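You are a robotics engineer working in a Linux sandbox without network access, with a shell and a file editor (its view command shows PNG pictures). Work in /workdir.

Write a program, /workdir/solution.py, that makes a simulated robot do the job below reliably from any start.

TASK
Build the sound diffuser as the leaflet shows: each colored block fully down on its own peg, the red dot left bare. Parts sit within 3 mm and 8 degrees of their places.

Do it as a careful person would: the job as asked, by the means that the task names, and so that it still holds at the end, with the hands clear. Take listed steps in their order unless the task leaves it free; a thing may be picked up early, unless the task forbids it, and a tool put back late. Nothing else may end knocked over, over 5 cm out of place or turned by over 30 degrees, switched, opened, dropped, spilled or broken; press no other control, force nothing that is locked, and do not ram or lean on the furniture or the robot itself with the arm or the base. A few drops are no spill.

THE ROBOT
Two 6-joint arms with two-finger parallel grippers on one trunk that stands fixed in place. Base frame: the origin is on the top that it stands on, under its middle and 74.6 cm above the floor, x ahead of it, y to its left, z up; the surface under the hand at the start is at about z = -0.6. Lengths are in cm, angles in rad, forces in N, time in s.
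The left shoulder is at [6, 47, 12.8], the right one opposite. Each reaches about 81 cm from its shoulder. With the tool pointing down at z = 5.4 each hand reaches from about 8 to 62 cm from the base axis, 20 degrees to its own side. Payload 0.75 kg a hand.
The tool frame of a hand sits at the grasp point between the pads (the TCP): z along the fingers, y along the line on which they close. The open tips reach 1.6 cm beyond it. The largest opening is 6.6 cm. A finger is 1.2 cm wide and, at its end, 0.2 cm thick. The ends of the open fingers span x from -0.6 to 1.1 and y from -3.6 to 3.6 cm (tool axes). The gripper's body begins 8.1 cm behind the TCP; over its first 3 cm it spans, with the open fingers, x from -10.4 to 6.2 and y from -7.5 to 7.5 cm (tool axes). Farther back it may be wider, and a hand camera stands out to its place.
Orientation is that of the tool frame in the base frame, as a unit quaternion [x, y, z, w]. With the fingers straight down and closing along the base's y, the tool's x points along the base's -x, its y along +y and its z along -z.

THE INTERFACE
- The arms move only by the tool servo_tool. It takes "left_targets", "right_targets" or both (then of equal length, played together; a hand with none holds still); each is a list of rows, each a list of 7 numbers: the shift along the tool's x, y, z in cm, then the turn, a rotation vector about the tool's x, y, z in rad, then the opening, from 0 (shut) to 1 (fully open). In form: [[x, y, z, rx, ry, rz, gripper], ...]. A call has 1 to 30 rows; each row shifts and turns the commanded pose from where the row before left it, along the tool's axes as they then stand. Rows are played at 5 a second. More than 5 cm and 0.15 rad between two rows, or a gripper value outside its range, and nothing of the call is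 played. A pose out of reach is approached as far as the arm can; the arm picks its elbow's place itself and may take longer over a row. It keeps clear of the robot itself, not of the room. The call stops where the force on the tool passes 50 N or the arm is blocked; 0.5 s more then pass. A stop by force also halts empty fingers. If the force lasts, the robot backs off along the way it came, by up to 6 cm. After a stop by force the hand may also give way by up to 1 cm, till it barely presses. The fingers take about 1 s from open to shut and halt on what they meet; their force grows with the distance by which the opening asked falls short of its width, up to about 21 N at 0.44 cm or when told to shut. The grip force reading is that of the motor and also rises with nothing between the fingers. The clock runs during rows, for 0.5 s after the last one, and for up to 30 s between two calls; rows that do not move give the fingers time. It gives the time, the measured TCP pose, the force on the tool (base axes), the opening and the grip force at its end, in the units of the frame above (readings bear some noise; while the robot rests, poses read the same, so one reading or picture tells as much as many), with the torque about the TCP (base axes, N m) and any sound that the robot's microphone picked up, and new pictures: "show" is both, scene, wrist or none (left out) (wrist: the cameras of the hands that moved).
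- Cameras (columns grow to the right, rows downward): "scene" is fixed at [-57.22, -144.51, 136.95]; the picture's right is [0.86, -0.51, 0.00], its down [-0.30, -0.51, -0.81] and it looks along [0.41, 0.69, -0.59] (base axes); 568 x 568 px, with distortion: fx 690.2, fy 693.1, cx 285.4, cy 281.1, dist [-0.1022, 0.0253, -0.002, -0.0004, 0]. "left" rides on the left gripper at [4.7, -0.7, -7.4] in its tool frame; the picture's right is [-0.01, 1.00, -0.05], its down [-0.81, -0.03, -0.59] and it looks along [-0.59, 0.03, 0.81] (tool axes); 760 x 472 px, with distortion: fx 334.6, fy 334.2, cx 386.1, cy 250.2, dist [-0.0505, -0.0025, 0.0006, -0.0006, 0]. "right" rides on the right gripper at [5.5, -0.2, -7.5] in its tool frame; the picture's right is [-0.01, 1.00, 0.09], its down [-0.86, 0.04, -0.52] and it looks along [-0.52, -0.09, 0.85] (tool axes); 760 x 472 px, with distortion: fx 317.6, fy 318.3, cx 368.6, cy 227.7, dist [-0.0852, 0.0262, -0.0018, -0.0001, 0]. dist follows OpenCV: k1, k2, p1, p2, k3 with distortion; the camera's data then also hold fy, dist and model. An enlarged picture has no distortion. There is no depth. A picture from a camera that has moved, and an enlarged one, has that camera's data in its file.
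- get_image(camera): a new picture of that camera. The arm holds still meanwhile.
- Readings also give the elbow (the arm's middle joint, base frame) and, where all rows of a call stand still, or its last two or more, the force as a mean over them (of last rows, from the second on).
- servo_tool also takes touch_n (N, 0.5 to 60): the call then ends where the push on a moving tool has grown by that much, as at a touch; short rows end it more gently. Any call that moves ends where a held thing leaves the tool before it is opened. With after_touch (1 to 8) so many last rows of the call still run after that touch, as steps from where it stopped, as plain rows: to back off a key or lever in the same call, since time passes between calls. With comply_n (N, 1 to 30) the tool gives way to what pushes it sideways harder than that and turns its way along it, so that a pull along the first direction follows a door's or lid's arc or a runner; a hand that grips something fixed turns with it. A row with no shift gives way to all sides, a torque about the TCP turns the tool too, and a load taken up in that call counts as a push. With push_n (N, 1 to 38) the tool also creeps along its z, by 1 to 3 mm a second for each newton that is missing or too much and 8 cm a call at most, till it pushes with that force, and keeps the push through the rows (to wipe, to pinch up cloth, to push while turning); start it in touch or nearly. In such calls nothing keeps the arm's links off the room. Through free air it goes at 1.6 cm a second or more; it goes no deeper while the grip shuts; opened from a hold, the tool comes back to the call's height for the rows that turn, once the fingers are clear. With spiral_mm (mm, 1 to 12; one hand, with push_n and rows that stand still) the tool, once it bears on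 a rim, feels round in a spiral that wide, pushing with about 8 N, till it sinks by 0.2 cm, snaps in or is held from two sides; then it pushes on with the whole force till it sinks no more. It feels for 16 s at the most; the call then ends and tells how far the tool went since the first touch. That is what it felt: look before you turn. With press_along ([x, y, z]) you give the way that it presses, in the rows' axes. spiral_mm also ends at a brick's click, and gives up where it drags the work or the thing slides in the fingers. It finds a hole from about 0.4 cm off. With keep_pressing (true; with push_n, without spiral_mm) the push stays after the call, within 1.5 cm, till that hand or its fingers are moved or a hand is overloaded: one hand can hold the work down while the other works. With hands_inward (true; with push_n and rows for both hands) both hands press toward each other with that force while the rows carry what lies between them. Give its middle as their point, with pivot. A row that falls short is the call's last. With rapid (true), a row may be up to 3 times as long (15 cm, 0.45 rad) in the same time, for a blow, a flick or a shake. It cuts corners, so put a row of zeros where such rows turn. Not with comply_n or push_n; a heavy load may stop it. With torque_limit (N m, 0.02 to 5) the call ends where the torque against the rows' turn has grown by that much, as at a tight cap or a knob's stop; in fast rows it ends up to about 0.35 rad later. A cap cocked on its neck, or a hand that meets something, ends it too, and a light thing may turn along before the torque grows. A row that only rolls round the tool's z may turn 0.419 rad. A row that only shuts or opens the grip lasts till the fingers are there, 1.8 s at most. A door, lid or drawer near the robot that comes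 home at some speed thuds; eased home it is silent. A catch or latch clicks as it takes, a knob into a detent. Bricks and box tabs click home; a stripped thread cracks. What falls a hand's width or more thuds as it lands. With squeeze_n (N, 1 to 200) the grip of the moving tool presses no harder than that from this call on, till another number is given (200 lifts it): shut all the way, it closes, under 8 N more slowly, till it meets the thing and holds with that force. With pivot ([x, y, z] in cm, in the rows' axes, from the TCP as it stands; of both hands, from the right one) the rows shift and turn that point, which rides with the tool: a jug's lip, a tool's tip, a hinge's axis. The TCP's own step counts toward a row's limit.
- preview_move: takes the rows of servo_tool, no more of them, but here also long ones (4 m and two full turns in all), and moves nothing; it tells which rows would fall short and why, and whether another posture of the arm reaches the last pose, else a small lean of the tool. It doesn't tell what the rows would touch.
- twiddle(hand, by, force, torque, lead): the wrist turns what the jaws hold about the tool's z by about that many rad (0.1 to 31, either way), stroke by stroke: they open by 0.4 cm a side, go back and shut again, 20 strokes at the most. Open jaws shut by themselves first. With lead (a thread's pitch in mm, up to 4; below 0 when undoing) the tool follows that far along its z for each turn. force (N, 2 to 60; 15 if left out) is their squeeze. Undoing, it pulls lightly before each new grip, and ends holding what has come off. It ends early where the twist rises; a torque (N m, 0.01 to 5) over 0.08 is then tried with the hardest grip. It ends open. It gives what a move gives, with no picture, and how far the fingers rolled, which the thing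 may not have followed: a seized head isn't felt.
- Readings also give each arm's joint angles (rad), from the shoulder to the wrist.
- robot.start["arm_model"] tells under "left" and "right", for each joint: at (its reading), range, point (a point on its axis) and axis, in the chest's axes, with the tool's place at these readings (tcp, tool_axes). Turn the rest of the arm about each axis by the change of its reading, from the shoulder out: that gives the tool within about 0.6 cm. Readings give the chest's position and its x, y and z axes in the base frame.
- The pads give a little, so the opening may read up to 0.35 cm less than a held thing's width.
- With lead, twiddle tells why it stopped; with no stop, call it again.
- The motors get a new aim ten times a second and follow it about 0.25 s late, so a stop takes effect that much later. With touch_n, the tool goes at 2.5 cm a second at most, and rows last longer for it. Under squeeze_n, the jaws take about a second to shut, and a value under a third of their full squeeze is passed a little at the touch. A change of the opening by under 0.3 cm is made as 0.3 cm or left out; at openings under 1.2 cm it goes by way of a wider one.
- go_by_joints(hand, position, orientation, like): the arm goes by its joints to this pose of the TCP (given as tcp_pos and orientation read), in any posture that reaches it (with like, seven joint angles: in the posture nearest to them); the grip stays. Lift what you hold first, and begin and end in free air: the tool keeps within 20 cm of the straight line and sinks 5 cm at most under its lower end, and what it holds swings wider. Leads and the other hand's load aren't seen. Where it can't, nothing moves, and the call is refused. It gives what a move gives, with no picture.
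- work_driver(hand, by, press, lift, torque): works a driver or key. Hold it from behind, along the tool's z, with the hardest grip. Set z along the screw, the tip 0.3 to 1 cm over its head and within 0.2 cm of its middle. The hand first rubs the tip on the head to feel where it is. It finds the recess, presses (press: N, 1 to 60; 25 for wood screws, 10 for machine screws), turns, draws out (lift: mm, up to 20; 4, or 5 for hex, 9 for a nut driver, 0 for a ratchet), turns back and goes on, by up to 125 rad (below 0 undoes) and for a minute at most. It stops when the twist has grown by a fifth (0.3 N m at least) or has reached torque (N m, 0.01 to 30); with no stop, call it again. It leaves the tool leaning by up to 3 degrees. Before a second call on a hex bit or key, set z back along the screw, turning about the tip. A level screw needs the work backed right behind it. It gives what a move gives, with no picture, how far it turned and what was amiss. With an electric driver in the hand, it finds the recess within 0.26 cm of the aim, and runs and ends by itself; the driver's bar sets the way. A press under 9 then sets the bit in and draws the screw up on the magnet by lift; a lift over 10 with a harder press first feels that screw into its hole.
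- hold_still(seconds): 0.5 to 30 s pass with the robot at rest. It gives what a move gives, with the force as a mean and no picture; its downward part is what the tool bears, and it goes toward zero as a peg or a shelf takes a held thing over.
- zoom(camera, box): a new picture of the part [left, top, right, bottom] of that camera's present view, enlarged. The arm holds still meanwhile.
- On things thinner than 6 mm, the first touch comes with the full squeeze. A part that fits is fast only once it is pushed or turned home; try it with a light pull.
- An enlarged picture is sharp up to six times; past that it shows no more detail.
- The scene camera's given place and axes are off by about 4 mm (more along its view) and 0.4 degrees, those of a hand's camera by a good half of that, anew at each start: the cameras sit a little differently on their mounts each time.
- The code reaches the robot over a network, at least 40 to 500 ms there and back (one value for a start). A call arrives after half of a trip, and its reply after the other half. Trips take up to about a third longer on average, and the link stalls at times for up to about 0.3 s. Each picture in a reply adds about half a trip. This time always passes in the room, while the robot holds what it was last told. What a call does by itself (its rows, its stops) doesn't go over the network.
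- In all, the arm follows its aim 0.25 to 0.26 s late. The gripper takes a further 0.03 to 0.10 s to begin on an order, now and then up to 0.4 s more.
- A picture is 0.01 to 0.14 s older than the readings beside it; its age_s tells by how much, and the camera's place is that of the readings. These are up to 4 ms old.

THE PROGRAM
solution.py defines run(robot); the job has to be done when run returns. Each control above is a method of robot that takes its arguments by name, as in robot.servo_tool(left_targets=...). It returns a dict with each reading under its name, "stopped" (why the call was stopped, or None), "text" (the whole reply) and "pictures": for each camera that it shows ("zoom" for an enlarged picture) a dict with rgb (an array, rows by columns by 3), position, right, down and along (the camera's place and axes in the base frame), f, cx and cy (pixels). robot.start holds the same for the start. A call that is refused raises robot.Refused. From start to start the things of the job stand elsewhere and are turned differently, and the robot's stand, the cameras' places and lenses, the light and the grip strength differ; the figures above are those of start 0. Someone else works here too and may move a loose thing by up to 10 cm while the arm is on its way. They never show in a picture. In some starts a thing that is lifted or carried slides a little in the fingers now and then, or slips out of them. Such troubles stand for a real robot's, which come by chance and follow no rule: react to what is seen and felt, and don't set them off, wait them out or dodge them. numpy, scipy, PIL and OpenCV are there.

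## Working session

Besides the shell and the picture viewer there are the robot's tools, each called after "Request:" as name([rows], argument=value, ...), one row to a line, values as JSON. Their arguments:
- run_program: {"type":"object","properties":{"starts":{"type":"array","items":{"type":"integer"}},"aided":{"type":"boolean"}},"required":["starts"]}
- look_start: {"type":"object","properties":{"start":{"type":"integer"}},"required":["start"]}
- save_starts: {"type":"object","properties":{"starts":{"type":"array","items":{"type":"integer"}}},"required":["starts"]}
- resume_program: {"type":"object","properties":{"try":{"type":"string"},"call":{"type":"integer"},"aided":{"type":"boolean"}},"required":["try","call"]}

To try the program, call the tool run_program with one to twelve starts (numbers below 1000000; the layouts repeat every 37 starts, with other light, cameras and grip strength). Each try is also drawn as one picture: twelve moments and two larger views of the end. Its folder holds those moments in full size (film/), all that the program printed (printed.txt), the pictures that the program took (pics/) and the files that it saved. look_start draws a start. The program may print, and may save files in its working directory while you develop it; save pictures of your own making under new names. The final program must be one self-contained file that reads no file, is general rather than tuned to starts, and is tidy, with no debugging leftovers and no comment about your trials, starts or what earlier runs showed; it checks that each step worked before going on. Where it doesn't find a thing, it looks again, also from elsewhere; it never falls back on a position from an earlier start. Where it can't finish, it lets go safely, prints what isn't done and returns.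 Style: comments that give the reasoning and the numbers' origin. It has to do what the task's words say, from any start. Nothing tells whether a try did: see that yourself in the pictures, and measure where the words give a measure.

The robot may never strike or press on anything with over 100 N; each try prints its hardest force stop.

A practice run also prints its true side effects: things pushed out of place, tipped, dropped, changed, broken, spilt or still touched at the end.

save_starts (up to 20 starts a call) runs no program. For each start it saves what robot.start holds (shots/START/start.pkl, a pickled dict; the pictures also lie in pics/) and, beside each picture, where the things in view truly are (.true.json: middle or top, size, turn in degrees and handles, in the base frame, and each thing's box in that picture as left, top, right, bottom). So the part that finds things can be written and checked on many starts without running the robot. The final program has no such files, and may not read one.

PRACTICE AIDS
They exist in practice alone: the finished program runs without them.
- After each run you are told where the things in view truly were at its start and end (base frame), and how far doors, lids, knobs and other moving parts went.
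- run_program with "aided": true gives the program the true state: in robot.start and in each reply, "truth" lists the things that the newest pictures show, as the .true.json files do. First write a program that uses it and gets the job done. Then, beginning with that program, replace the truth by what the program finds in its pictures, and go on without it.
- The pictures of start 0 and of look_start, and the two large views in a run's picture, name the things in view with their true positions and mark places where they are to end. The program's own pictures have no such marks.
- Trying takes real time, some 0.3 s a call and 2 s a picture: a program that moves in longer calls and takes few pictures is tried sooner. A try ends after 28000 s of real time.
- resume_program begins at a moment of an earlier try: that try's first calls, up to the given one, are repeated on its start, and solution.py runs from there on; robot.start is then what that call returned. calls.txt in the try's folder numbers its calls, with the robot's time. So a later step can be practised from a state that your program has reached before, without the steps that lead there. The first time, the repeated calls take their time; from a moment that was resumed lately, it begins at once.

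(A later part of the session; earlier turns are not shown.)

```bash
cd /workdir && md5sum solution.py && wc -l solution.py && ls src runs | tail -40 && grep -n "def let_go" -A45 src/70_job.py && grep -n "def press" -A75 src/70_job.py
```

```text
ea1a4f971ce08047fab4378c106e8864  solution.py
2392 solution.py
037_start2095
038_start2072
038_start2074
038_start2076
038_start2078
038_start2080
038_start2082
038_start2094
038_start2096
038_start2097
038_start2098
038_start2100
038_start2101
039_start2102
039_start2103
039_start2105
039_start2108
039_start2111
039_start2114
039_start2116
039_start2117
039_start2120
039_start2129
039_start2133
039_start2135

src:
00_head.py
10_geometry.py
20_shapes.py
30_view.py
35_fit.py
40_find.py
45_survey.py
47_track.py
50_arm.py
55_room.py
60_plan.py
70_job.py
90_debug.py
194:    def let_go(self, arm, T, cell=None):
195-        block, arm.load = arm.load, None
196-        block.T, block.cell, block.state = T, cell, "proud" if cell else "loose" if T[2, 2] > 0.95 else "askew"
197-        arm.drive.set_opening(opening_for(arm.hold, self.world.scale))
198-        # The tips lie up to 2.2 cm below the block's top. After a push, friction can leave a rise a centimetre short.
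199-        arm.settle(shift(z=3.5) @ arm.tool, 1.0)
200-
201-    def set_down(self, move):
202-        """Put the held block on the table."""
203-        arm = move.arm
204-        arm.travel(self.world, shift(z=2.5) @ move.goal @ inverse(arm.hold))
205-        # The last aim lies a little too low, so that the block surely bears on the table when it is let go.
206-        for rise in (0.8, -0.25):
207-            self.look(arm)
208-            if has_slid(move):
209-                return
210-            try:
211-                arm.go(shift(z=rise) @ move.goal @ inverse(arm.hold), speed=3.0)
212-            except Mishap:        # it has touched down early
213-                break
214-        self.let_go(arm, move.goal)
215-
216-    def offset(self, move):
217-        """How the held block lies against its seat, from a new picture."""
218-        world, view = self.world, self.look(move.arm)
219-        if recount_pegs(world, view):
220-            raise Mishap("the panel has been moved")
221-        self.confirm(view, [world.panel] + world.in_state("seated"))
222-        return difference(move.block.T, world.seat(move.cell, move.goal))
223-
224-    def line_up(self, move, rise):
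225-        """Bring the held block to that height over its seat, by pictures that show both. False if it has slid."""
226-        arm, world = move.arm, self.world
227-        for _ in range(5):
228-            arm.settle(shift(z=rise) @ world.seat(move.cell, move.goal) @ inverse(arm.hold), 0.08, speed=5.0)
229-            off = self.offset(move) - np.r_[rise * UP, 0, 0, 0]
230-            if has_slid(move):
231-                return False
232-            # The peg's chamfer takes up about 2.5 mm; half of that is left for the way down.
233-            if norm(off[:2]) < 0.13 and abs(off[2]) < 0.35 and norm(off[3:]) < 0.025:
234-                break
235-        if norm(off[:2]) > 0.25 or norm(off[3:]) > 0.05:
236-            raise Mishap("the block could not be lined up")
237-        self.snag = world.seat(move.cell)
238-        return True
239-
271:    def press(self, block):
272-        """Press on the top of a block that the grip alone did not get home. A push fit takes 28 N at most."""
273-        world, self.focus = self.world, block.T[:3, 3]
274-        block.presses += 1
275-        arm, T = pressing_pose(world, self.arms, block)
276-        if not arm:
277-            raise Mishap(f"no hand can get at {block.name} to press it down")
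278-        top = pressing_point(block, world.scale)
279-        off = apply(block.T, top) - apply(world.seat(block.cell, block.T), top)
280-        self.aim = T
281-        self.use(arm)
282-        arm.drive.set_opening(0)
283-        if arm.drive.width > BLOCK / 2:       # moving off with the block between them would drag the panel along
284-            arm.drive.set_opening(FULL_OPENING)
285-            raise Mishap("the fingers have shut on a block")
286-        arm.travel(world, shift(*off + 2 * UP) @ T)
287-        arm.settle(shift(*off + 0.4 * UP) @ T, 0.15, speed=3.0)
288-        felt_home = arm.push_down(T, 27, 33, off[:2])
289-        arm.go(shift(z=max(2, entry_height(world, block.cell) - top[2])) @ arm.tool)
290-        arm.drive.set_opening(FULL_OPENING)
291-        self.check_seat(arm, block, felt_home)
292-
293-    def check_seat(self, arm, block, felt_home):
294-        """Measure how a block sits on its peg, and count it as seated if it is fully down and upright."""
295-        world, views = self.world, [self.look(arm)]
296-        # From here a cream block shows little but its top. Its lean is clear only from where a side shows too.
297-        for turn in (0, 0.8, -0.8, 2.4, -2.4) if block.kind == "cream" else ():
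298-            T = shift(*apply(pose((yaw_of(arm.tool) + turn) * UP), (4, 0, 1))) @ arm.tool
299-            if arm.is_free(world, T, 1.5):
300-                arm.go(T)
301-                views.append(self.look(arm))
302-                break
303-        if not fit_on_peg(world, views, block):
304-            world.blocks.remove(block)
305-            raise Mishap("the block has not stayed on its peg")
306-        aside, high = seating_error(world, block)
307-        # The picture gives the height only to about 1 mm, so a firm stop that the hand has felt counts as well.
308-        if max(aside, high - 0.05 * felt_home) < leeway(block):
309-            block.T, block.state, world.setbacks = world.seat(block.cell, block.T), "seated", []
310-        elif block.presses > 1 and high > 0.8 * PEG_HEIGHT:
311-            block.state, block.cell, block.presses, block.hole_known = "askew", None, 0, False
312-            raise Mishap("the block does not go onto its peg")
313-        else:
314-            place_block(world, block, self.plan)
315-
316-    # ---- the whole
317-
318-    def open_cells(self, colour):
319-        filled = [block.cell for block in self.world.in_state("seated")]
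320-        return [cell for cell in PEG_CELLS if self.plan[cell] == colour and cell not in filled]
321-
322-    def unfinished(self):
323-        """The colours that still have a peg to be filled, in the leaflet's order."""
324-        return [colour for colour in HEIGHT if self.open_cells(colour)]
325-
326-    def step(self):
327-        """Do the next thing: bring on the block in the hand, press one that stands proud, or fetch another."""
328-        world, colour = self.world, self.unfinished()[0]
329-        holder = next((arm for arm in self.arms if arm.load), None)
330-        blocks = [block for block in world.in_state("loose", "askew") if block.kind == colour]
331-        if holder:
332-            # A block that has snagged may have tilted a neighbour, and hides it. So it goes back to the table first.
333-            due = holder.load.kind == colour and self.snag is None
334-            move = onward_move(world, holder, self.open_cells(colour) if due else [])
335-        elif self.snag is not None:
336-            self.focus, self.snag = self.snag[:3, 3], None
337-            return self.take_stock()
338-        elif world.in_state("proud"):
339-            return self.press(world.in_state("proud")[0])
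340-        elif blocks:
341-            move = next_move(world, self.arms, blocks, self.open_cells(colour))
342-        else:
343-            raise Mishap(f"one of the {colour} blocks is missing")
344-        if not move.arm:
345-            raise Mishap(f"there is no way to get any {colour} block to its peg")
346-        if not holder:
```

```bash
cd /workdir && cat tmp/paste2.py && for d in runs/039_*; do echo "== $d"; grep -n -i -B2 -A2 "shut on" $d/printed.txt; done
```

```text
"""stdin lines: name|px py pz yaw|creams|oranges|teals|browns"""
import sys,numpy as np
sys.path.insert(0,'/workdir/tmp');from chk import judge
for l in sys.stdin:
    if '|' not in l: continue
    n,p,*g=l.split('|');p=np.array(p.split(),float)
    judge(n,p[:3],p[3],[(k,x[:3],int(abs((x[3]-p[3]+45)%90-45))) for k,b in zip(('cream','orange','teal','brown'),g) for x in np.array(b.replace(';',' ').split(),float).reshape(-1,4)])
== runs/039_start2102
1-Looking again: stopped in row 7 (left hand): the held thing left the tool; the commanded pose is now the measured one
2:Looking again: the fingers have shut on a block
3-The diffuser is built.
== runs/039_start2103
== runs/039_start2105
== runs/039_start2108
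== runs/039_start2111
== runs/039_start2114
== runs/039_start2116
== runs/039_start2117
== runs/039_start2120
== runs/039_start2129
== runs/039_start2133
== runs/039_start2135
1-Looking again: the cream block is not where it was
2:Looking again: the fingers have shut on a block
3-The diffuser is built.
```

```bash
cd /workdir && sed -n 1,193p src/70_job.py; sed -n 240,270p src/70_job.py; sed -n 346,420p src/70_job.py
```

```text
# ---------------------------------------------------------------- the job

# Points of the table that each hand looks at in turn. The views overlap and cover all that the arms reach.
SURVEY = ([(54, 38), (36, 40), (14, 38), (6, 16), (18, 22), (20, 6), (32, 18), (38, 8), (50, 20)],
          [(60, -16), (46, -18), (30, -20), (10, -20), (10, -4), (30, -4), (46, -4), (62, 0)])
SEARCH = list(itertools.product((16, 46), (-20, 8, 36)))     # where to look for a block that has gone missing


class GiveUp(Exception):
    """The job cannot be carried further."""


class Job:
    def __init__(self, robot):
        self.arms = [Arm(robot, side) for side in ("left", "right")]
        self.world, self.plan = None, {}
        self.focus = np.zeros(3)       # where the work was last going on
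        self.aim = None                # the tool pose that the present step leads to
        self.snag = None               # a seat that a block has gone down towards without getting there

    # ---- looking

    def survey(self):
        """Map the table and read the leaflet, looking again from other places if either fails."""
        def swing_to(T):
            stopped = arm.drive.follow(swing(arm.linkage, arm.drive.reading, T))
            if stopped:           # a picture from where the hand has got to serves as well
                print("While looking round:", stopped)

        for arm in self.arms:
            swing_to(arm.above(arm.tool, arm.rest[2, 3]))
            swing_to(arm.rest)
        views = []
        for aside in ((0, 0), (5, -4), (-4, 5)):
            for arm, targets in zip(self.arms, SURVEY):
                own = []
                for target in targets:
                    swing_to(arm.viewpoint(np.add(target, aside)))
                    own.append(arm.eye.view())
                swing_to(arm.rest)
                if arm.eye.white is None:
                    arm.eye.set_up(own)
                for view in own:
                    view.prepare()
                views += own
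            world, placed = map_table(views)
            leaflet = world and read_leaflet(world, placed)
            if leaflet:
                self.world, (self.plan, sheet) = world, leaflet
                world.fixtures = [sheet] + STANDS + walls(world, sheet)
                world.clutter = map_clutter(world, placed)
                return
        raise GiveUp("the leaflet's chart could not be read" if world else "the panel was not found")

    def look(self, arm):
        """Take a picture, and fit to it the block in the hand, the hand's pose and the things around."""
        view = arm.eye.view()
        view.prepare()
        if self.has_lost_block(arm):
            raise Mishap("the block is no longer in the fingers")
        if arm.load:
            share, hold = fit_hold(view, arm.load.kind, arm.expected_hold, self.world.scale)
            arm.hold_is_sure = share > 0.5
            if arm.hold_is_sure:
                arm.hold = hold
                # Weak fits that each began at the last one would add up their errors.
                if side_shown(arm.eye, hold, self.world.scale) > 0.15 or slid_by(arm.expected_hold, hold, 0.2):
                    arm.expected_hold = hold
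            arm.load.T = view.tool @ arm.hold
        locate(self.world, view, ((1.2, 0), (1.2, 2), (2, 0)))
        if arm.load:
            arm.load.T = view.tool @ arm.hold
            # When this view is used again the block will be elsewhere, so what it hides is marked now.
            hidden = grown(view.silhouette([arm.load], self.world.scale), 2)
            view.rim, view.blind = view.rim | hidden, view.blind | hidden
        return view

    def confirm(self, view, bodies):
        """Make sure that the bodies are where they should be, by the share of their edges that the view shows.

        A cream block in the hand's shadow may show only half of them.
        """
        # Any other block that has clearly gone from its place may now stand in the way.
        others = [([block], 0.2) for block in self.world.in_state("loose") if not self.world.setbacks]
        for group, least in [(bodies, 0.4 if bodies[0].kind == "cream" else 0.55)] + others:
            count, share = agreement(self.world, view, group)
            if count > 20 and share < least:
                self.focus = group[0].T[:3, 3]
                raise Mishap(f"{group[0].name} is not where it was")

    def look_at(self, target, merit):
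        """Look from the best camera place by merit(places). A hand that holds a block does the looking itself."""
        arms = [arm for arm in self.arms if arm.load] or self.arms
        _, T, arm = max(((*arm.vantage(self.world, target, merit), arm) for arm in arms),
                        key=lambda option: option[0] - 0.2 * option[2].resting)
        if T is None:
            return []
        self.use(arm)
        arm.travel(self.world, T)
        if not arm.load:
            arm.drive.set_opening(FULL_OPENING)
        return [self.look(arm)]

    def take_stock(self):
        """Find out anew where things are: round the last place of work and, while any is missing, farther off."""
        def novelty(cameras):
            apart = [norm(cameras - view.camera[:3, 3], axis=1) for view in views[-5:]]
            return np.min([np.full(len(cameras), 25)] + apart, axis=0) / 25 + unit(cameras - target)[:, 2]

        world, views = self.world, []
        for arm in self.arms:
            self.has_lost_block(arm)
        farther = sorted(SEARCH, key=lambda place: norm(place - self.focus[:2]))
        for place in [self.focus, self.focus, world.panel.T[:3, 3]] + farther:
            target, earlier = np.r_[place[:2], world.table + 3], len(views)
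            for _ in range(3):
                views += self.look_at(target, novelty)
            if len(views) > earlier:
                check_panel(world, views[earlier:])
                revise(world, views[-6:], target, self.plan)
                self.recheck_seats(views[earlier:])
                if not any(world.missing(colour) for colour in COUNT):
                    break
        for block in world.in_state("askew"):
            for _ in range(3):
                if not block.hole_known:
                    target = block.middle(world.scale)
                    views += self.look_at(target, lambda at: 4 * end_in_sight(world, block, at) + novelty(at))
                    find_hole(world, views[-6:], block)

    def recheck_seats(self, views):
        """Later work may have tilted a block on its peg. One that shows well and can be got at is pressed again."""
        world = self.world
        for block in world.in_state("seated"):
            before = block.T
            fit_on_peg(world, views, block)
            count, share = edges_found(views, [block], world.bodies(), world.scale)
            aside, high = seating_error(world, block)
            wrong = count > 35 and share > 0.8 and max(aside, high - 0.05) > leeway(block) + 0.04
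            if wrong and pressing_pose(world, self.arms, block)[0]:
                block.state = "proud"
            else:
                block.T = before

    # ---- handling

    def use(self, arm):
        """The arms work in turn: the other one gets out of the way."""
        for other in self.arms:
            if other is not arm and not other.resting:
                other.travel(self.world, other.rest)

    def has_lost_block(self, arm):
        """The jaws shut further once a block has slipped out. Where it went, only pictures can tell."""
        width = BLOCK * self.world.scale
        lost = arm.load is not None and arm.drive.width < width - 0.7
        if lost:
            self.world.blocks.remove(arm.load)
            self.focus, arm.load = arm.tool[:3, 3], None
            arm.drive.set_opening(width + FINGER_GAP)
        return lost

    def take(self, move):
        arm, block, world = move.arm, move.block, self.world
        turn, self.focus = inverse(block.T) @ move.start, block.middle(world.scale)
        # The hand comes down in the plane of its jaws.
        way = unit(UP - move.start[2, 1] * move.start[:3, 1])

        def grasp(rise=0.0):
            return shift(*rise * way) @ block.T @ turn @ inverse(move.hold)

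        self.aim = grasp()
        self.use(arm)
        # Things may have been moved: look from above the tallest of them, and again from just over the block.
        arm.travel(world, arm.above(grasp(3.5), max(grasp(7)[2, 3], world.table + 15)))
        opening = opening_for(move.hold, world.scale) - block.hemmed_in * FINGER_GAP / 2
        arm.drive.set_opening(opening)
        self.confirm(self.look(arm), [block])
        arm.settle(grasp(3.5), 0.4)
        self.confirm(self.look(arm), [block])
        arm.settle(grasp(3.5), 0.2)
        arm.settle(grasp(), 0.2)
        arm.drive.set_opening(0)
        # The pads give by up to 0.35 cm. Across its short axis a cream block is 0.5 cm narrower.
        if not BLOCK * world.scale - 0.42 < arm.drive.width < opening - 0.4:
            arm.drive.set_opening(opening)
            world.blocks.remove(block)
            raise Mishap(f"the fingers have not got hold of {block.name}")
        arm.load, block.state, block.hemmed_in = block, "held", False
        arm.hold = arm.expected_hold = inverse(arm.tool) @ block.T @ turn
        arm.go(shift(*1.5 * way) @ arm.tool)
        self.look(arm)

    def insert(self, move):
        """Push the held block home on its peg."""
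        arm, world = move.arm, self.world
        entry, peg = entry_height(world, move.cell), PEG_HEIGHT * world.scale

        def tool_at(rise):
            return shift(z=rise) @ world.seat(move.cell, move.goal) @ inverse(arm.hold)

        arm.travel(world, tool_at(entry + 1))
        self.offset(move)
        # The gap to its neighbours is 3 mm, so it is lined up above each one's top.
        rises = np.arange(entry, peg + 2, -2.5 * world.scale)
        if has_slid(move) or not all(self.line_up(move, rise) for rise in rises):
            return
        for _ in range(3):
            if not self.line_up(move, peg + 0.6):
                return
            arm.go(tool_at(peg - 0.45), speed=2.5)
            self.look(arm)
            off = difference(move.block.T, world.seat(move.cell, move.goal))
            # Once the peg is in the hole there is no way back: the panel would come up with the block.
            if off[2] < peg - 0.25 or (norm(off[:2]) < 0.25 and norm(off[3:]) < 0.06):
                break
        else:
            raise Mishap("the hole has missed the peg")
        # A hole that has found the peg slides over its 2 mm chamfer with next to no force.
        felt_home = arm.push_down(tool_at(0), 10, 24, gate=peg - 0.13)
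        self.snag = None
        self.let_go(arm, world.seat(move.cell, move.goal), move.cell)
        self.check_seat(arm, move.block, felt_home)

        if not holder:
            self.take(move)
        if not has_slid(move):
            self.focus, self.aim = move.goal[:3, 3], move.goal @ inverse(move.hold)
            (self.insert if move.cell else self.set_down)(move)

    def build(self):
        self.survey()
        world, self.focus = self.world, self.world.panel.T[:3, 3]
        in_doubt = any(world.missing(colour) for colour in COUNT)
        for _ in range(8 * len(PEG_CELLS)):
            try:
                self.aim = None
                if in_doubt or not self.unfinished():      # the finished work, too, is looked over once more
                    self.take_stock()
                if not self.unfinished():
                    return
                in_doubt = False
                self.step()
            except Mishap as mishap:
                in_doubt = True
                world.setbacks.append(self.aim)
                if len(world.setbacks) > 9:
                    raise GiveUp(mishap) from None
                print("Looking again:", mishap)
        raise GiveUp("too many steps were needed")

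    def withdraw(self):
        """Put down what is still held, and take both hands away."""
        for arm in self.arms:
            for _ in range(4):
                try:
                    if arm.load and not self.has_lost_block(arm):
                        move = onward_move(self.world, arm, [])
                        if move.arm:
                            self.set_down(move)
                    elif not arm.resting:
                        arm.travel(self.world, arm.rest)
                except Mishap as mishap:
                    print("While withdrawing:", mishap)


def run(robot):
    job = Job(robot)
    try:
        job.build()
        print("The diffuser is built.")
    except (GiveUp, robot.Refused) as reason:
        print("Not finished:", reason)
        for colour in job.unfinished() if job.world else COUNT:
            print(f"Not every {colour} block is down on its peg.")
    if job.world:
        job.withdraw()
```

```bash
cd /workdir && cat src/50_arm.py
```

```text
# ---------------------------------------------------------------- the arms

class Linkage:
    """Closed-form kinematics of one arm, with the lengths and ranges of its arm_model.

    Joints: waist azimuth, upper arm from the vertical, elbow bend, forearm roll, wrist bend, tool roll.
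    """

    def __init__(self, model, chest):
        point, at = np.array(model["point"]), model["at"]
        self.shoulder = point[1] + chest
        upper, fore = point[3] - point[1], point[5] - point[3]
        self.upper, self.fore, self.hand = norm(upper), norm(fore), norm(model["tcp"] - point[5])
        # The upper arm is cranked, so its line is offset against the shoulder and elbow readings.
        self.crank = at[3] - np.arccos(unit(upper) @ unit(fore))
        self.limits = np.array(model["range"])[[0, 1, 3, 4, 5, 6]] + self.crank * np.c_[[0, 1, -1, 0, 0, 0]]
        # The upper arm stays over its own base plate. A straight elbow or wrist is singular, so both stay bent.
        self.limits[[1, 2, 4], 0] = -0.35, 0.15, 0.15

    def joints(self, T):
        """Joint angles for one tool pose or a stack of them (a straight elbow if out of reach)."""
        wrist = T[..., :3, 3] - self.hand * T[..., :3, 2] - self.shoulder
        span, a, b = norm(wrist, axis=-1), self.upper, self.fore
        waist = np.arctan2(wrist[..., 1], wrist[..., 0])
        elbow = np.arccos(np.clip((span ** 2 - a * a - b * b) / (2 * a * b), -1, 1))
        upper = np.arccos(wrist[..., 2] / span) - np.arctan2(b * np.sin(elbow), a + b * np.cos(elbow))
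        forearm = Rotation.from_euler("ZY", np.stack([waist, upper + elbow], -1)).as_matrix()
        M = np.swapaxes(forearm, -1, -2) @ T[..., :3, :3]
        return np.stack([waist, upper, elbow, np.arctan2(M[..., 1, 2], M[..., 0, 2]),
                         np.arccos(np.clip(M[..., 2, 2], -1, 1)), np.arctan2(M[..., 2, 1], -M[..., 2, 0])], -1)

    def _frames(self, q):
        steps = [pose(q[0] * UP, self.shoulder), pose((0, q[1], 0)), pose((0, q[2], 0), self.upper * UP),
                 pose(q[3] * UP, self.fore * UP), pose((0, q[4], 0)), pose(q[5] * UP, self.hand * UP)]
        return np.array(list(itertools.accumulate(steps, np.matmul)))

    def tool(self, q):
        return self._frames(q)[-1]

    def axes(self, q):
        """Each joint's axis, and a point on it."""
        frames = self._frames(q)
        return frames[np.arange(6), :3, [2, 1, 1, 2, 1, 2]], frames[:, :3, 3]

    def spine(self, T):
        """Points along the forearm and the outer half of the upper arm, for a stack of tool poses."""
        waist, upper = self.joints(T)[:, :2].T
        along = np.c_[np.sin(upper) * np.cos(waist), np.sin(upper) * np.sin(waist), np.cos(upper)]
        elbow = self.shoulder + self.upper * along
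        wrist = T[:, :3, 3] - self.hand * T[:, :3, 2]
        return np.hstack([np.linspace(wrist, elbow, 10, axis=1), np.linspace(elbow, self.shoulder, 9, axis=1)[:, 1:5]])

    def margin(self, T, offsets=0.0):
        """Angle by which the joint nearest to a limit stays inside it."""
        q = wrap(self.joints(T) - offsets)
        # The plate is narrow, and a wall may stand beside it: outwards, the crank may lean 0.17 rad (5 cm) at most.
        sideways = 0.17 - (q[..., 1] - self.crank) * np.sin(q[..., 0]) * np.sign(self.shoulder[1])
        return np.minimum(np.minimum(q - self.limits[:, 0], self.limits[:, 1] - q).min(-1), sideways)


class Drive:
    """Moves one arm along tool poses as the motors read them, making up for joint friction.

    A joint sticks until its command leads it by a dead band, so whenever a joint has to reverse,
    its command is first thrown across that band.
    """

    STIFFNESS = np.array([45, 240, 210, 60, 32, 10]) * 100   # N cm/rad: the motors' torque against their lag

    def __init__(self, robot, side):
        self.robot, self.side = robot, side
        self.linkage = Linkage(robot.start["arm_model"][side], robot.start["chest position"])
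        self.band = np.array([2.0, 14.0, 5.0, 1.5, 2.0, 2.0]) * 1e-3   # rad; first guess, refined in follow()
        self.heading = np.zeros(6)                                    # way each joint was last driven
        self.grip = 1.0
        self._read(robot.start)
        self._assume_free()

    def _read(self, reply):
        self.reply = reply
        self.reading = pose(Rotation.from_quat(reply[self.side + "_orientation"]).as_matrix(),
                            reply[self.side + "_tcp_pos"])
        self.width, self.force = reply[self.side + "_grip_width"], np.array(reply[self.side + "_force"])

    def _burden(self, q):
        """Each joint's friction against that at 45 cm reach. The shoulder's grows with the weight that it bears."""
        reach = self.linkage.upper * np.sin(q[1]) + self.linkage.fore * np.sin(q[1] + q[2])
        return np.array([1, reach / 45, 1, 1, 1, 1])

    def _free_lead(self, q):
        """By how much the commands lead the joints in free air: the dead band, and the shoulder's sag."""
        return self._burden(q) * (self.band * self.heading - (0, 0.009, 0, 0, 0, 0))

    def _assume_free(self):
        """The robot's own command can't be read, but in free air it follows from the reading."""
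        q = self.linkage.joints(self.reading)
        self.command = self.linkage.tool(q + self._free_lead(q))

    def _strain(self):
        """By how much more the commands lead than they would in free air."""
        q = self.linkage.joints(self.reading)
        return wrap(self.linkage.joints(self.command) - q) - self._free_lead(q)

    def _send(self, commands, rest):
        """Play one command a row, then rest for some rows. Returns why the robot stopped early, or None."""
        rows = []
        for command in commands:
            step = difference(command, self.command)
            parts = int(max(norm(step[:3]) / 4.9, norm(step[3:]) / 0.145)) + 1   # a row's limits
            for _ in range(parts):
                rows.append([*(step.reshape(2, 3) @ self.command[:3, :3] / parts).ravel().tolist(), self.grip])
                self.command = moved(self.command, step / parts)
        rows += [[0.0] * 6 + [self.grip]] * rest
        for i in range(0, len(rows), 30):
            self._read(self.robot.servo_tool(**{self.side + "_targets": rows[i:i + 30]}))
            if self.reply["stopped"]:
                # A stop puts the robot's command where the tool is.
                self.command, self.heading = self.reading, np.zeros(6)
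                return self.reply["stopped"]
        return None

    def set_opening(self, opening):
        grip = float(np.clip(opening / FULL_OPENING, 0, 1))
        if grip != self.grip:
            self.grip = grip
            self._send([], 2)

    def follow(self, path):
        """Go through the readings, one a row. Returns what kept the arm from getting to the last, or None."""
        self._assume_free()
        start, heading = self.reading, self.heading.copy()
        first = self.linkage.joints(start)
        extreme, commands = first.copy(), []
        for q in self.linkage.joints(np.array(path)):
            # The motors move in steps of 1.5 mrad, so a smaller reversal is not worth a throw.
            going = (abs(q - extreme) > 1.5e-3) | ((q - extreme) * self.heading > 0)
            self.heading[going], extreme[going] = np.sign(q - extreme)[going], q[going]
            commands.append(self.linkage.tool(q + self._free_lead(q)))
        stopped = self._send(commands, 1)
        if stopped:
            return stopped
        way, miss = difference(path[-1], start)[:3], difference(self.reading, path[-1])[:3]
        # Friction and sag leave a few millimetres, and 3 % of a long way. More means that something is in the way.
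        landed = way[2] < 0 and miss[2] > 0.9 + 0.05 * norm(way) and self.force[2] > 0
        if landed or norm(miss) > 2.5 + 0.03 * norm(way):
            self.relax()
            return "the arm was held up"
        if norm(way) < 6:         # each joint that was clearly reversed has measured its dead band
            reversed_ = (self.heading * heading < 0) & (abs(extreme - first) > 4e-3)
            shortfall = np.clip(self._strain() * self.heading, -0.01, 0.01)
            self.band = np.clip(self.band + 0.06 * reversed_ * shortfall, 0, 0.025)
        return None

    def _give(self, tool):
        """How far each joint yields for each newton with which the finger tips press down, with the tool there."""
        axes, origins = self.linkage.axes(self.linkage.joints(tool))
        return -np.cross(axes, apply(tool, PADS) - origins)[:, 2] / self.STIFFNESS

    def bear_down(self, aim, force, tool):
        """Press harder by that force, and steer towards the reading `aim`; `tool` is the tool's true pose.

        Each joint is given its own share of the load. A command that merely lies lower would make
        the soft arm stretch out and drag the panel along.
        """
        # The joints' friction changes with the load, which draws the tool in by about 0.1 mm a newton.
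        out = 0.01 * force * unit((tool[:3, 3] - self.linkage.shoulder)[:2])
        q = self.linkage.joints(shift(*out) @ moved(self.reading, 0.6 * difference(aim, self.reading)))
        return self._send([self.linkage.tool(q + self._free_lead(q) + self._strain() + force * self._give(tool))], 0)

    def pressing(self):
        """The downward force that the joints' strain amounts to; it is steadier than the force reading."""
        give = self._give(self.reading)
        return (self._strain() * self.STIFFNESS) @ give / ((give * self.STIFFNESS) @ give)

    def relax(self):
        """Take the load off, unless the robot has already given way by itself."""
        if self.pressing() < 25 or self.force[2] > 0.3 * self.pressing():
            q = self.linkage.joints(self.reading)
            free = q + self._free_lead(q)
            self._send([self.linkage.tool(free + share * self._strain()) for share in (0.6, 0.3, 0)], 0)


def easing(rows):
    """Fractions of the way, row by row, for a move that would take `rows` rows at its top speed."""
    n = int(np.ceil(rows + min(3 * rows, 2) + 1e-9))
    speed = np.minimum(np.minimum(np.arange(n) + 1.5, np.arange(n, 0, -1) - 0.4) / 2.5, 1)
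    return np.cumsum(speed) / speed.sum()


def straight(A, B, speed=10.0):
    """Poses along the straight line from A to B; speed in cm/s at five rows a second."""
    step = difference(B, A)
    return [moved(A, f * step) for f in easing(max(norm(step[:3]) * 5 / speed, norm(step[3:]) / 0.12))]


def swing(linkage, A, B, turning=(0, 1), speed=17.0):
    """Poses from A to B round the shoulder. The tool turns on the given part of the way, within its joint's range."""
    def polar(T):
        q, out = linkage.joints(T), T[:3, 3] - linkage.shoulder
        azimuth = np.arctan2(out[1], out[0])
        return np.r_[azimuth, norm(out[:2]), out[2], T[:3, 2] @ pose(azimuth * UP)[:3, :3], q[5]]

    def at(v):
        z = unit(v[3:6])
        y = unit(np.cross(z, [-1, 0, 0]))
        T = pose(v[0] * UP, linkage.shoulder) @ pose(np.c_[np.cross(y, z), y, z], (v[1], 0, v[2]))
        return T @ pose((v[6] - linkage.joints(T)[5]) * UP)

    a, b = polar(A), polar(B)
    turn = abs(b[6] - a[6]) + abs(b[0] - a[0]) / 2 + norm(b[3:6] - a[3:6])
    rows = max(norm(B[:3, 3] - A[:3, 3]) * 5 / speed, turn / 0.12 / np.ptp(turning))
    return [at(a + np.repeat([f, np.interp(f, turning, (0, 1))], (3, 4)) * (b - a)) for f in easing(rows)]
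```

```bash
cd /workdir && ls runs/039_start2135 runs/039_start2135/pics | head -20; head -5 runs/039_start2135/calls.txt | cut -c1-400; wc -l runs/039_start2135/calls.txt
```

```text
runs/039_start2135:
calls.txt
film
film.png
pics
printed.txt
solution.py

runs/039_start2135/pics:
000_left.json
000_left.png
000_right.json
000_right.png
000_scene.json
000_scene.png
008_left.json
008_left.png
010_left.json
010_left.png
013_left.json
1 1.7 s servo_tool
2 4.3 s servo_tool
3 5.9 s servo_tool
4 9.9 s servo_tool
5 12.1 s servo_tool
845 runs/039_start2135/calls.txt
```

```bash
cd /workdir && cat src/55_room.py | sed -n 1,400p | grep -n "class Arm" -A190; cat src/90_debug.py | head -120
```

```text
82:class Arm:
83-    """An arm with its camera and the block it holds. Its methods take true tool poses."""
84-
85-    def __init__(self, robot, side):
86-        self.drive = Drive(robot, side)
87-        self.eye, self.linkage = Eye(self.drive, robot.start["pictures"][side]), self.drive.linkage
88-        self.load, self.hold = None, None          # the block in the fingers, and its pose in tool axes
89-        self.expected_hold = None                  # where the fit of that pose starts
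90-        self.hold_is_sure = False                  # whether the last picture bore that pose out
91-        # Ahead of its own shoulder, the hand is out of the other arm's reach and above everything.
92-        self.rest = self.came_from = pose(DOWNWARD, (31, 0.96 * self.linkage.shoulder[1], 28))
93-
94-    @property
95-    def tool(self):
96-        return self.eye.true_pose(self.drive.reading)
97-
98-    @property
99-    def resting(self):
100-        return norm(difference(self.rest, self.tool)[:3]) < 5
101-
102-    def outline(self, world):
103-        """Points on the hand and on what it holds, in tool axes."""
104-        points = hand_points(self.drive.width)
105-        if self.load:
106-            half = self.load.box(world.scale)[1]
107-            points = np.vstack([points, apply(self.hold, box_points(-half, half) + half * UP)])
108-        return points
109-
110-    def play(self, readings):
111-        stopped = self.drive.follow(readings) if readings else "no clear way"
112-        if stopped:
113-            raise Mishap(stopped)
114-
115-    def go(self, T, speed=8.0):
116-        self.play(straight(self.drive.reading, self.eye.reading_for(T), speed))
117-
118-    def settle(self, T, within, speed=8.0):
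119-        """Go to a pose in free air, and correct what friction leaves over, down to so many cm sideways."""
120-        for _ in range(3):
121-            off = difference(T, self.tool)
122-            if norm(off[:2]) < within and abs(off[2]) < 0.25 and norm(off[3:]) < within / 8:
123-                break
124-            self.go(T, speed)
125-
126-    def push_down(self, T, least, most, aside=(0, 0), gate=np.inf):
127-        """Press towards the pose T below, harder step by step. Returns whether the tool came to a firm stop there.
128-
129-        The force rises to `least` newtons in any case, and to `most` while the tool is short of T or still sinks.
130-        A tool that touches down `aside` moves over once friction lets it take a leaning block's top along.
131-        One that the first 9 N don't get below the height `gate` bears on the wrong thing.
132-        """
133-        drive, goal, heights, home = self.drive, self.eye.reading_for(T), [np.inf], False
134-        for _ in range(25):
135-            still_aside = np.interp(drive.pressing(), (6, 18), (1, 0)) * np.array(aside)
136-            aim = shift(*still_aside, drive.reading[2, 3] - goal[2, 3]) @ goal
137-            if drive.bear_down(aim, 5 if drive.pressing() < 12 else 3, self.tool):
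138-                return False
139-            heights.append(drive.reading[2, 3] - goal[2, 3])
140-            home = abs(heights[-1]) < 0.15 and heights[-2] - heights[-1] < 0.05
141-            # Below T, the fingers are sliding down the block, or have slipped off its top.
142-            too_low = heights[-1] < (-0.13 if self.load else -0.5)
143-            # Near the limit of the pads' friction a block swings between them, and takes the tool aside.
144-            astray = norm(difference(drive.reading, aim)[:2]) > 0.18
145-            swings = self.load and astray and drive.pressing() > 12 and heights[-1] < PEG_HEIGHT / 2
146-            missed = drive.pressing() > 9 and heights[-1] > gate
147-            # The force reading includes the joints' friction. At 50 N the robot stops itself.
148-            enough = drive.pressing() > (least if home else most) or drive.force[2] > most + 8 or norm(drive.force) > 43
149-            if enough or too_low or swings or missed:
150-                break
151-        drive.relax()
152-        if missed:
153-            raise Mishap("the block stands on the top of its peg")
154-        return home
155-
156-    def is_free(self, world, T, room):
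157-        """Whether the arm reaches a pose, and has that much room there."""
158-        known, clutter = clearances(world, self.linkage, T[None], self.outline(world), [self.load])
159-        return known[0] > room and clutter[0] == 0 and self.linkage.margin(T, self.eye.offsets) > 0.05
160-
161-    def routes(self, goal):
162-        """Ways up, across and down to a reading, the lowest first.
163-
164-        For each: all its rows, those that aren't vertical, and the angle by which it cuts into the joints' limits.
165-        """
166-        start = self.drive.reading
167-        lowest, at_ends = max(start[2, 3], goal[2, 3]), min(*self.linkage.margin(np.array([start, goal])), 0)
168-        heights = np.arange(lowest, max(lowest + 5, 31), 2)
169-        for height, turning in itertools.product(heights, ((0, 1), (0.5, 1), (0, 0.5))):
170-            up, down = ascent(self.linkage, start, height), ascent(self.linkage, goal, height)[::-1]
171-            across = swing(self.linkage, up[-1], down[0], turning)
172-            across = (straight(*up) if len(up) > 1 else []) + across + (straight(*down) if len(down) > 1 else [])
173-            excess = max(at_ends - self.linkage.margin(np.array(across)).min(), 0)
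174-            if excess < 0.1:
175-                yield straight(start, up[0]) + across + straight(down[-1], goal), across, excess
176-
177-    def way_to(self, world, T):
178-        """The lowest way to a pose that leaves 1.5 cm to everything, or else the clearest, or None."""
179-        points, options = self.outline(world), []
180-        # A hand that already is too near to something has to be allowed to leave.
181-        least = min(0.1, clearances(world, self.linkage, self.tool[None], points, [self.load])[0][0] - 0.1)
182-        for rows, across, excess in self.routes(self.eye.reading_for(T)):
183-            tools = [self.eye.true_pose(reading) for reading in across]
184-            tools += [moved(a, difference(b, a) / 2) for a, b in zip(tools, tools[1:])]
185-            known, clutter = clearances(world, self.linkage, np.array(tools), points, [self.load])
186-            if known.min() > least:
187-                options.append((4 * max(1.5 - known.min(), 0) + clutter.mean() + 30 * excess, rows))
188-                if options[-1][0] < 0.01:
189-                    break
190-        return min(options, key=lambda option: option[0])[1] if options else None
191-
192-    def travel(self, world, T):
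193-        rows = self.way_to(world, T)
194-        # From its resting place the arm has the most ways open. Failing that, it goes back to where it came from.
195-        for stop in (self.rest, self.came_from):
196-            if rows is None and not self.resting and (detour := self.way_to(world, stop)):
197-                self.play(detour)
198-                rows = self.way_to(world, T)
199-        start = self.tool
200-        self.play(rows)
201-        self.came_from = self.above(start, self.rest[2, 3])
202-
203-    def above(self, T, height):
204-        """The pose straight over T at that height, or as near to it as the arm gets."""
205-        return self.eye.true_pose(ascent(self.linkage, self.eye.reading_for(T), height)[0])
206-
207-    def aimed(self, cameras, target, sideways):
208-        """Tool poses that put the camera at those places with the target ahead of the fingers."""
209-        z = unit(target - cameras)
210-        y = unit(np.cross(sideways, z))
211-        poses = poses_through(Rotation.from_matrix(np.stack([np.cross(y, z), y, z], -1)), np.zeros(3), cameras)
212-        rolls = np.array([pose(roll * UP) for roll in (0, 1.4, -1.4, 2.6, -2.6)])
213-        # The part of the picture that the fingers leave free lies about 0.27 rad off the tool's axis.
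214-        return (poses[:, None] @ rolls @ pose((0, 0.27, 0)) @ pose(at=-self.eye.mount[:3, 3])).reshape(-1, 4, 4)
215-
216-    def viewpoint(self, target):
217-        """A pose for a first look at a point of the table: high over everything, and short of the leaflet."""
218-        foot = self.linkage.shoulder * (1, 1, 0)
219-        out = np.array([np.clip(target[0] - 3, 20, 38), target[1], 0]) - foot
220-        cameras = foot + unit(out) * np.clip(norm(out) - 3, 24, 42) + np.outer((38, 34, 30), UP)
221-        poses = self.aimed(cameras, np.r_[target, 0], out)
222-        return poses[np.minimum(self.linkage.margin(poses, self.eye.offsets), 0.1).argmax()]
223-
224-    def vantage(self, world, target, merit):
225-        """The free pose facing the target whose camera place has the best merit(places), and that merit."""
226-        random = np.random.default_rng(0)
227-        cameras = target + unit(random.normal(UP, (0.5, 0.5, 0), (600, 3))) * random.uniform(28, 36, (600, 1))
228-        poses = self.aimed(cameras, target, (cameras - self.linkage.shoulder) * (1, 1, 0))
229-        # A stray block may lie on top of the tallest ones, and the room behind the stands has not been looked at.
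230-        safe = (poses[:, 2, 3] > world.table + 21) & (poses[:, 0, 3] > 2)
231-        poses = poses[safe & (self.linkage.margin(poses, self.eye.offsets) > 0.1)]
232-        if len(poses):
233-            effort = norm(self.linkage.joints(poses) - self.linkage.joints(self.tool), axis=1)
234-            merits = merit((poses @ self.eye.mount)[:, :3, 3]) - 0.08 * effort
235-            for i in itertools.islice((i for i in np.argsort(-merits) if self.is_free(world, poses[i], 2.5)), 12):
236-                if self.way_to(world, poses[i]):
237-                    return merits[i], poses[i]
238-        return -np.inf, None
# ---------------------------------------------------------------- DEBUG LAYER (never in the final file)
import pickle, time, os
np.set_printoptions(precision=2, suppress=True, linewidth=170)
_LOG = open('trace.txt', 'w'); _N = [0]; _K = np.r_[1, 1, 1, 57.3, 57.3, 57.3]; _REC = []
def log(*a): print(*a, file=_LOG, flush=True)
def _wrap(owner, name, after, before=None):
    f = getattr(owner, name)
    def g(*a, **k):
        b = before(*a, **k) if before else None
        try: r = f(*a, **k)
        except Mishap as e: log('  !!', name, str(e)[:90]); raise
        if after: after(r, b, *a, **k)
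        return r
    setattr(owner, name, g)
_vi = View.__init__
def _vinit(s, picture, *a):
    _vi(s, picture, *a); s.n = _N[0]; _N[0] += 1
    s.meta = {k: v for k, v in picture.items() if k != 'rgb'}
    cv2.imwrite('v%03d.jpg' % s.n, np.asarray(picture['rgb'])[..., ::-1], [cv2.IMWRITE_JPEG_QUALITY, 97, cv2.IMWRITE_JPEG_SAMPLING_FACTOR, cv2.IMWRITE_JPEG_SAMPLING_FACTOR_444])
    _REC.append(dict(meta=s.meta, reading=s.reading, opening=s.opening, side=s.eye.drive.side))
View.__init__ = _vinit
def _state(w): return [(b.kind, b.T, b.state, b.cell) for b in w.bodies()]
def _blook(job, arm): return arm.hold, arm.tool, _state(job.world), (arm.eye.state, arm.eye.covariance, arm.eye.offsets, arm.eye.posture)
def _alook(v, b, job, arm):
    w = job.world; t = min(w.blocks, key=lambda c: norm((c.middle(w.scale) - v.tool[:3, 3])[:2]))
    ev = lambda c: '%s %d/%.2f/%.2f' % (c.kind[0], *evidence(v, c, w.bodies(), w.scale))
    s = '  v%d t%.0f agr %d/%.2f %s %s d%s' % (v.n, arm.drive.reply['time'], *agreement(w, v, w.landmarks()), ev(w.panel), ev(t), difference(v.tool, b[1])[:3])
    if arm.load:
        s += ' dh%s' % (difference(arm.hold, b[0]) * _K)
        m = getattr(job, 'mv', None)
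        if m and m.cell:
            off = difference(arm.load.T, w.seat(m.cell, m.goal)) * _K
            if norm(off[:2]) < 3: s += ' off%s' % off
    log(' '.join(s.split()))
    _REC[v.n].update(tool=v.tool, hold0=b[0], hold=arm.hold, before=b[2], eye=b[3], after=_state(w), mount=arm.eye.mount, white=arm.eye.white, scale=w.scale)
_wrap(Job, 'look', _alook, _blook)
def _bmove(job, m):
    job.mv = m
    log('MOVE', m.arm.drive.side, m.block.kind, m.block.state, m.start[:3, 3].round(1), '->', m.cell, m.goal[:3, 3].round(1), 'lean %.0f cost %.1f w %.2f' % (np.degrees(np.arctan2(m.hold[0, 2], -m.hold[2, 2])), m.cost, m.arm.drive.width))
_wrap(Job, 'take', None, _bmove)
def _bput(job, m):
    if m is not getattr(job, 'mv', None): _bmove(job, m)
_wrap(Job, 'insert', None, _bput); _wrap(Job, 'set_down', None, _bput)
_P = []
_wrap(Drive, 'bear_down', lambda r, b, d, aim, f, tool: _P.append((d.reading, d.pressing(), d.force[2], r, aim, d.force, tool, d.linkage.shoulder, d._strain(), d._give(tool))))
_PP = []
def _apush(r, b, arm, T, *a, **k):
    D = np.array([difference(p[0], p[4]) for p in _P]); _PP.append((arm.load and arm.load.kind, list(_P), a)); pickle.dump(_PP, open('push.pkl', 'wb'))
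    log('  push', *['%.2f/%.0f/%.0f' % (arm.eye.true_pose(p[0])[2, 3] - T[2, 3], p[1], p[2]) for p in _P], 'drift %.2f %.1f' % (norm(D[:, :2], axis=1).max(), 57 * norm(D[:, 3:], axis=1).max()), r, (_P[-1][3] or '')[:80]); _P.clear()
_wrap(Arm, 'push_down', _apush, lambda *a, **k: _P.clear())
_wrap(Job, 'press', None, lambda job, b: log('PRESS', b.kind, b.cell))
_sp = fit_on_peg
def fit_on_peg(w, v, b):
    r = _sp(w, v, b)
    if len(v) > 2: return r
    log('  onpeg', r, ' '.join(str(difference(b.T, w.seat(b.cell, b.T)) * _K).split())); return r
_fh = find_hole
def find_hole(w, v, b):
    _fh(w, v, b); log('  found', b.kind, b.middle(w.scale).round(1), 'axis', b.T[:3, 2], 'known', b.hole_known, 'edges %d/%.2f' % edges_found(v, [b], w.bodies(), w.scale), [x.n for x in v])
def _aw(r, b, job, *a):
    w = job.world
    log('WORLD s %.3f' % w.scale, *['%s%s%s' % (c.kind[0], c.state[0], c.middle(w.scale).round(1)) for c in w.bodies() if c.state != 'seated'], 'missing', [w.missing(c) for c in COUNT])
    pickle.dump((w.fixtures, w.clutter.astype(np.float16)), open('room.pkl', 'wb'))
_wrap(Job, 'survey', _aw); _wrap(Job, 'take_stock', _aw, lambda job, *a: log('STOCK', job.focus))
_F = []
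def _afollow(r, b, d, path):
    miss = difference(d.reading, path[-1]); _F.append((d.side, b, path[-1], d.reading, d.band, d._strain(), len(path), d.force[2], d.grip, r))
    if r or norm(miss[:3]) > 1.5: log('  miss', miss * _K, 'way', difference(path[-1], b)[:3], (r or '')[:90])
_wrap(Drive, 'follow', _afollow, lambda d, path: d.reading)
_SHOVE = 0.0
_DROP, _RND, _play, _ND = 0.0, np.random.default_rng(), Arm.play, [0]
def _dplay(arm, rows):
    if arm.load and len(rows) > 12 and _RND.random() < _DROP and not _ND[0]:
        _ND[0] = 3; _play(arm, rows[:int(len(rows) * _RND.uniform(0.2, 1))]); arm.drive.set_opening(6.6); arm.drive.set_opening(0); log('TESTDROP', arm.load.kind, arm.tool[:3, 3])
        raise Mishap('test drop')
    if arm.load and len(rows) > 12: _ND[0] = max(_ND[0] - 1, 0)
    _play(arm, rows)
Arm.play = _dplay
def _shove(job, m):
    w = job.world
    if _RND.random() < _SHOVE:
        a, r = _RND.uniform(0, 6.28), _RND.uniform(2, 8); P = w.panel.T
        D = moved(P, np.array([r * np.cos(a), r * np.sin(a), 0, 0, 0, _RND.normal(0, 0.15)])) @ inverse(P)
        if min([box_distance(b.T[:3, 3] + UP, D @ w.panel.box(w.scale)[0], w.panel.box(w.scale)[1]) for b in w.in_state('loose', 'askew')], default=9) > 2.5 and m.block.kind in ('cream', 'orange'):
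            for b in [w.panel] + w.in_state('seated'): b.T = D @ b.T
            log('TESTSHOVE', difference(w.panel.T, P) * _K)
_wrap(Job, 'insert', None, _shove)
_CATCH = 0.0
_lu, _NC = Job.line_up, [0]
def _dline(job, m, rise):
    r = _lu(job, m, rise); w = job.world
    near = [b for b in w.in_state('seated') if abs(np.subtract(b.cell, m.cell)).sum() == 1 and abs(HEIGHT[b.kind] * w.scale + 0.8 - rise) < 0.3]
    if r and near and not w.setbacks and _RND.random() < _CATCH:
        b = near[_RND.integers(len(near))]; d = unit(b.T[:3, 3] - w.seat(m.cell)[:3, 3]) * _RND.uniform(0.35, 0.7)
        m.arm.hold = inverse(m.arm.tool) @ shift(*-d) @ m.arm.tool @ m.arm.hold
        m.arm.settle(shift(z=rise) @ w.seat(m.cell, m.goal) @ inverse(m.arm.hold), 0.08, speed=5.0)
        log('TESTCATCH', b.kind, b.cell, d @ m.arm.tool[:3, :3])
    return r
Job.line_up = _dline
_rs = Job.recheck_seats
def _drs(job, views):
    w = job.world; log('  seats', *['%s%d%d:%d/%.2f' % (b.kind[0], *b.cell, *edges_found(views, [b], w.bodies(), w.scale)) for b in w.in_state('seated')])
    _rs(job, views)
    t = _TRUTH.get(views[-1].n) or []
    log('  true tilts', [(x['name'][:6], x['tilt'], x['centre']) for x in t if 'block' in x['name'] and x.get('tilt', 0) > 1])
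Job.recheck_seats = _drs
_TRUTH = {}; _SEEN = set()
class _Tap:
    def __init__(s, robot): s._r = robot
    def __getattr__(s, n): return getattr(s._r, n)
    def get_image(s, **k):
        r = s._r.get_image(**k); _TRUTH[_N[0]] = r.get('truth'); return r
    def servo_tool(s, **k):
        r = s._r.servo_tool(**k)
        for l in r['text'].splitlines():
            if not l.startswith(('left_', 'right_', 'time', 'chest', 'stopped')) and l[:25] not in _SEEN: _SEEN.add(l[:25]); log('  >>', l[:200])
        return r
_run = run
def run(robot):
    t = time.time()
```

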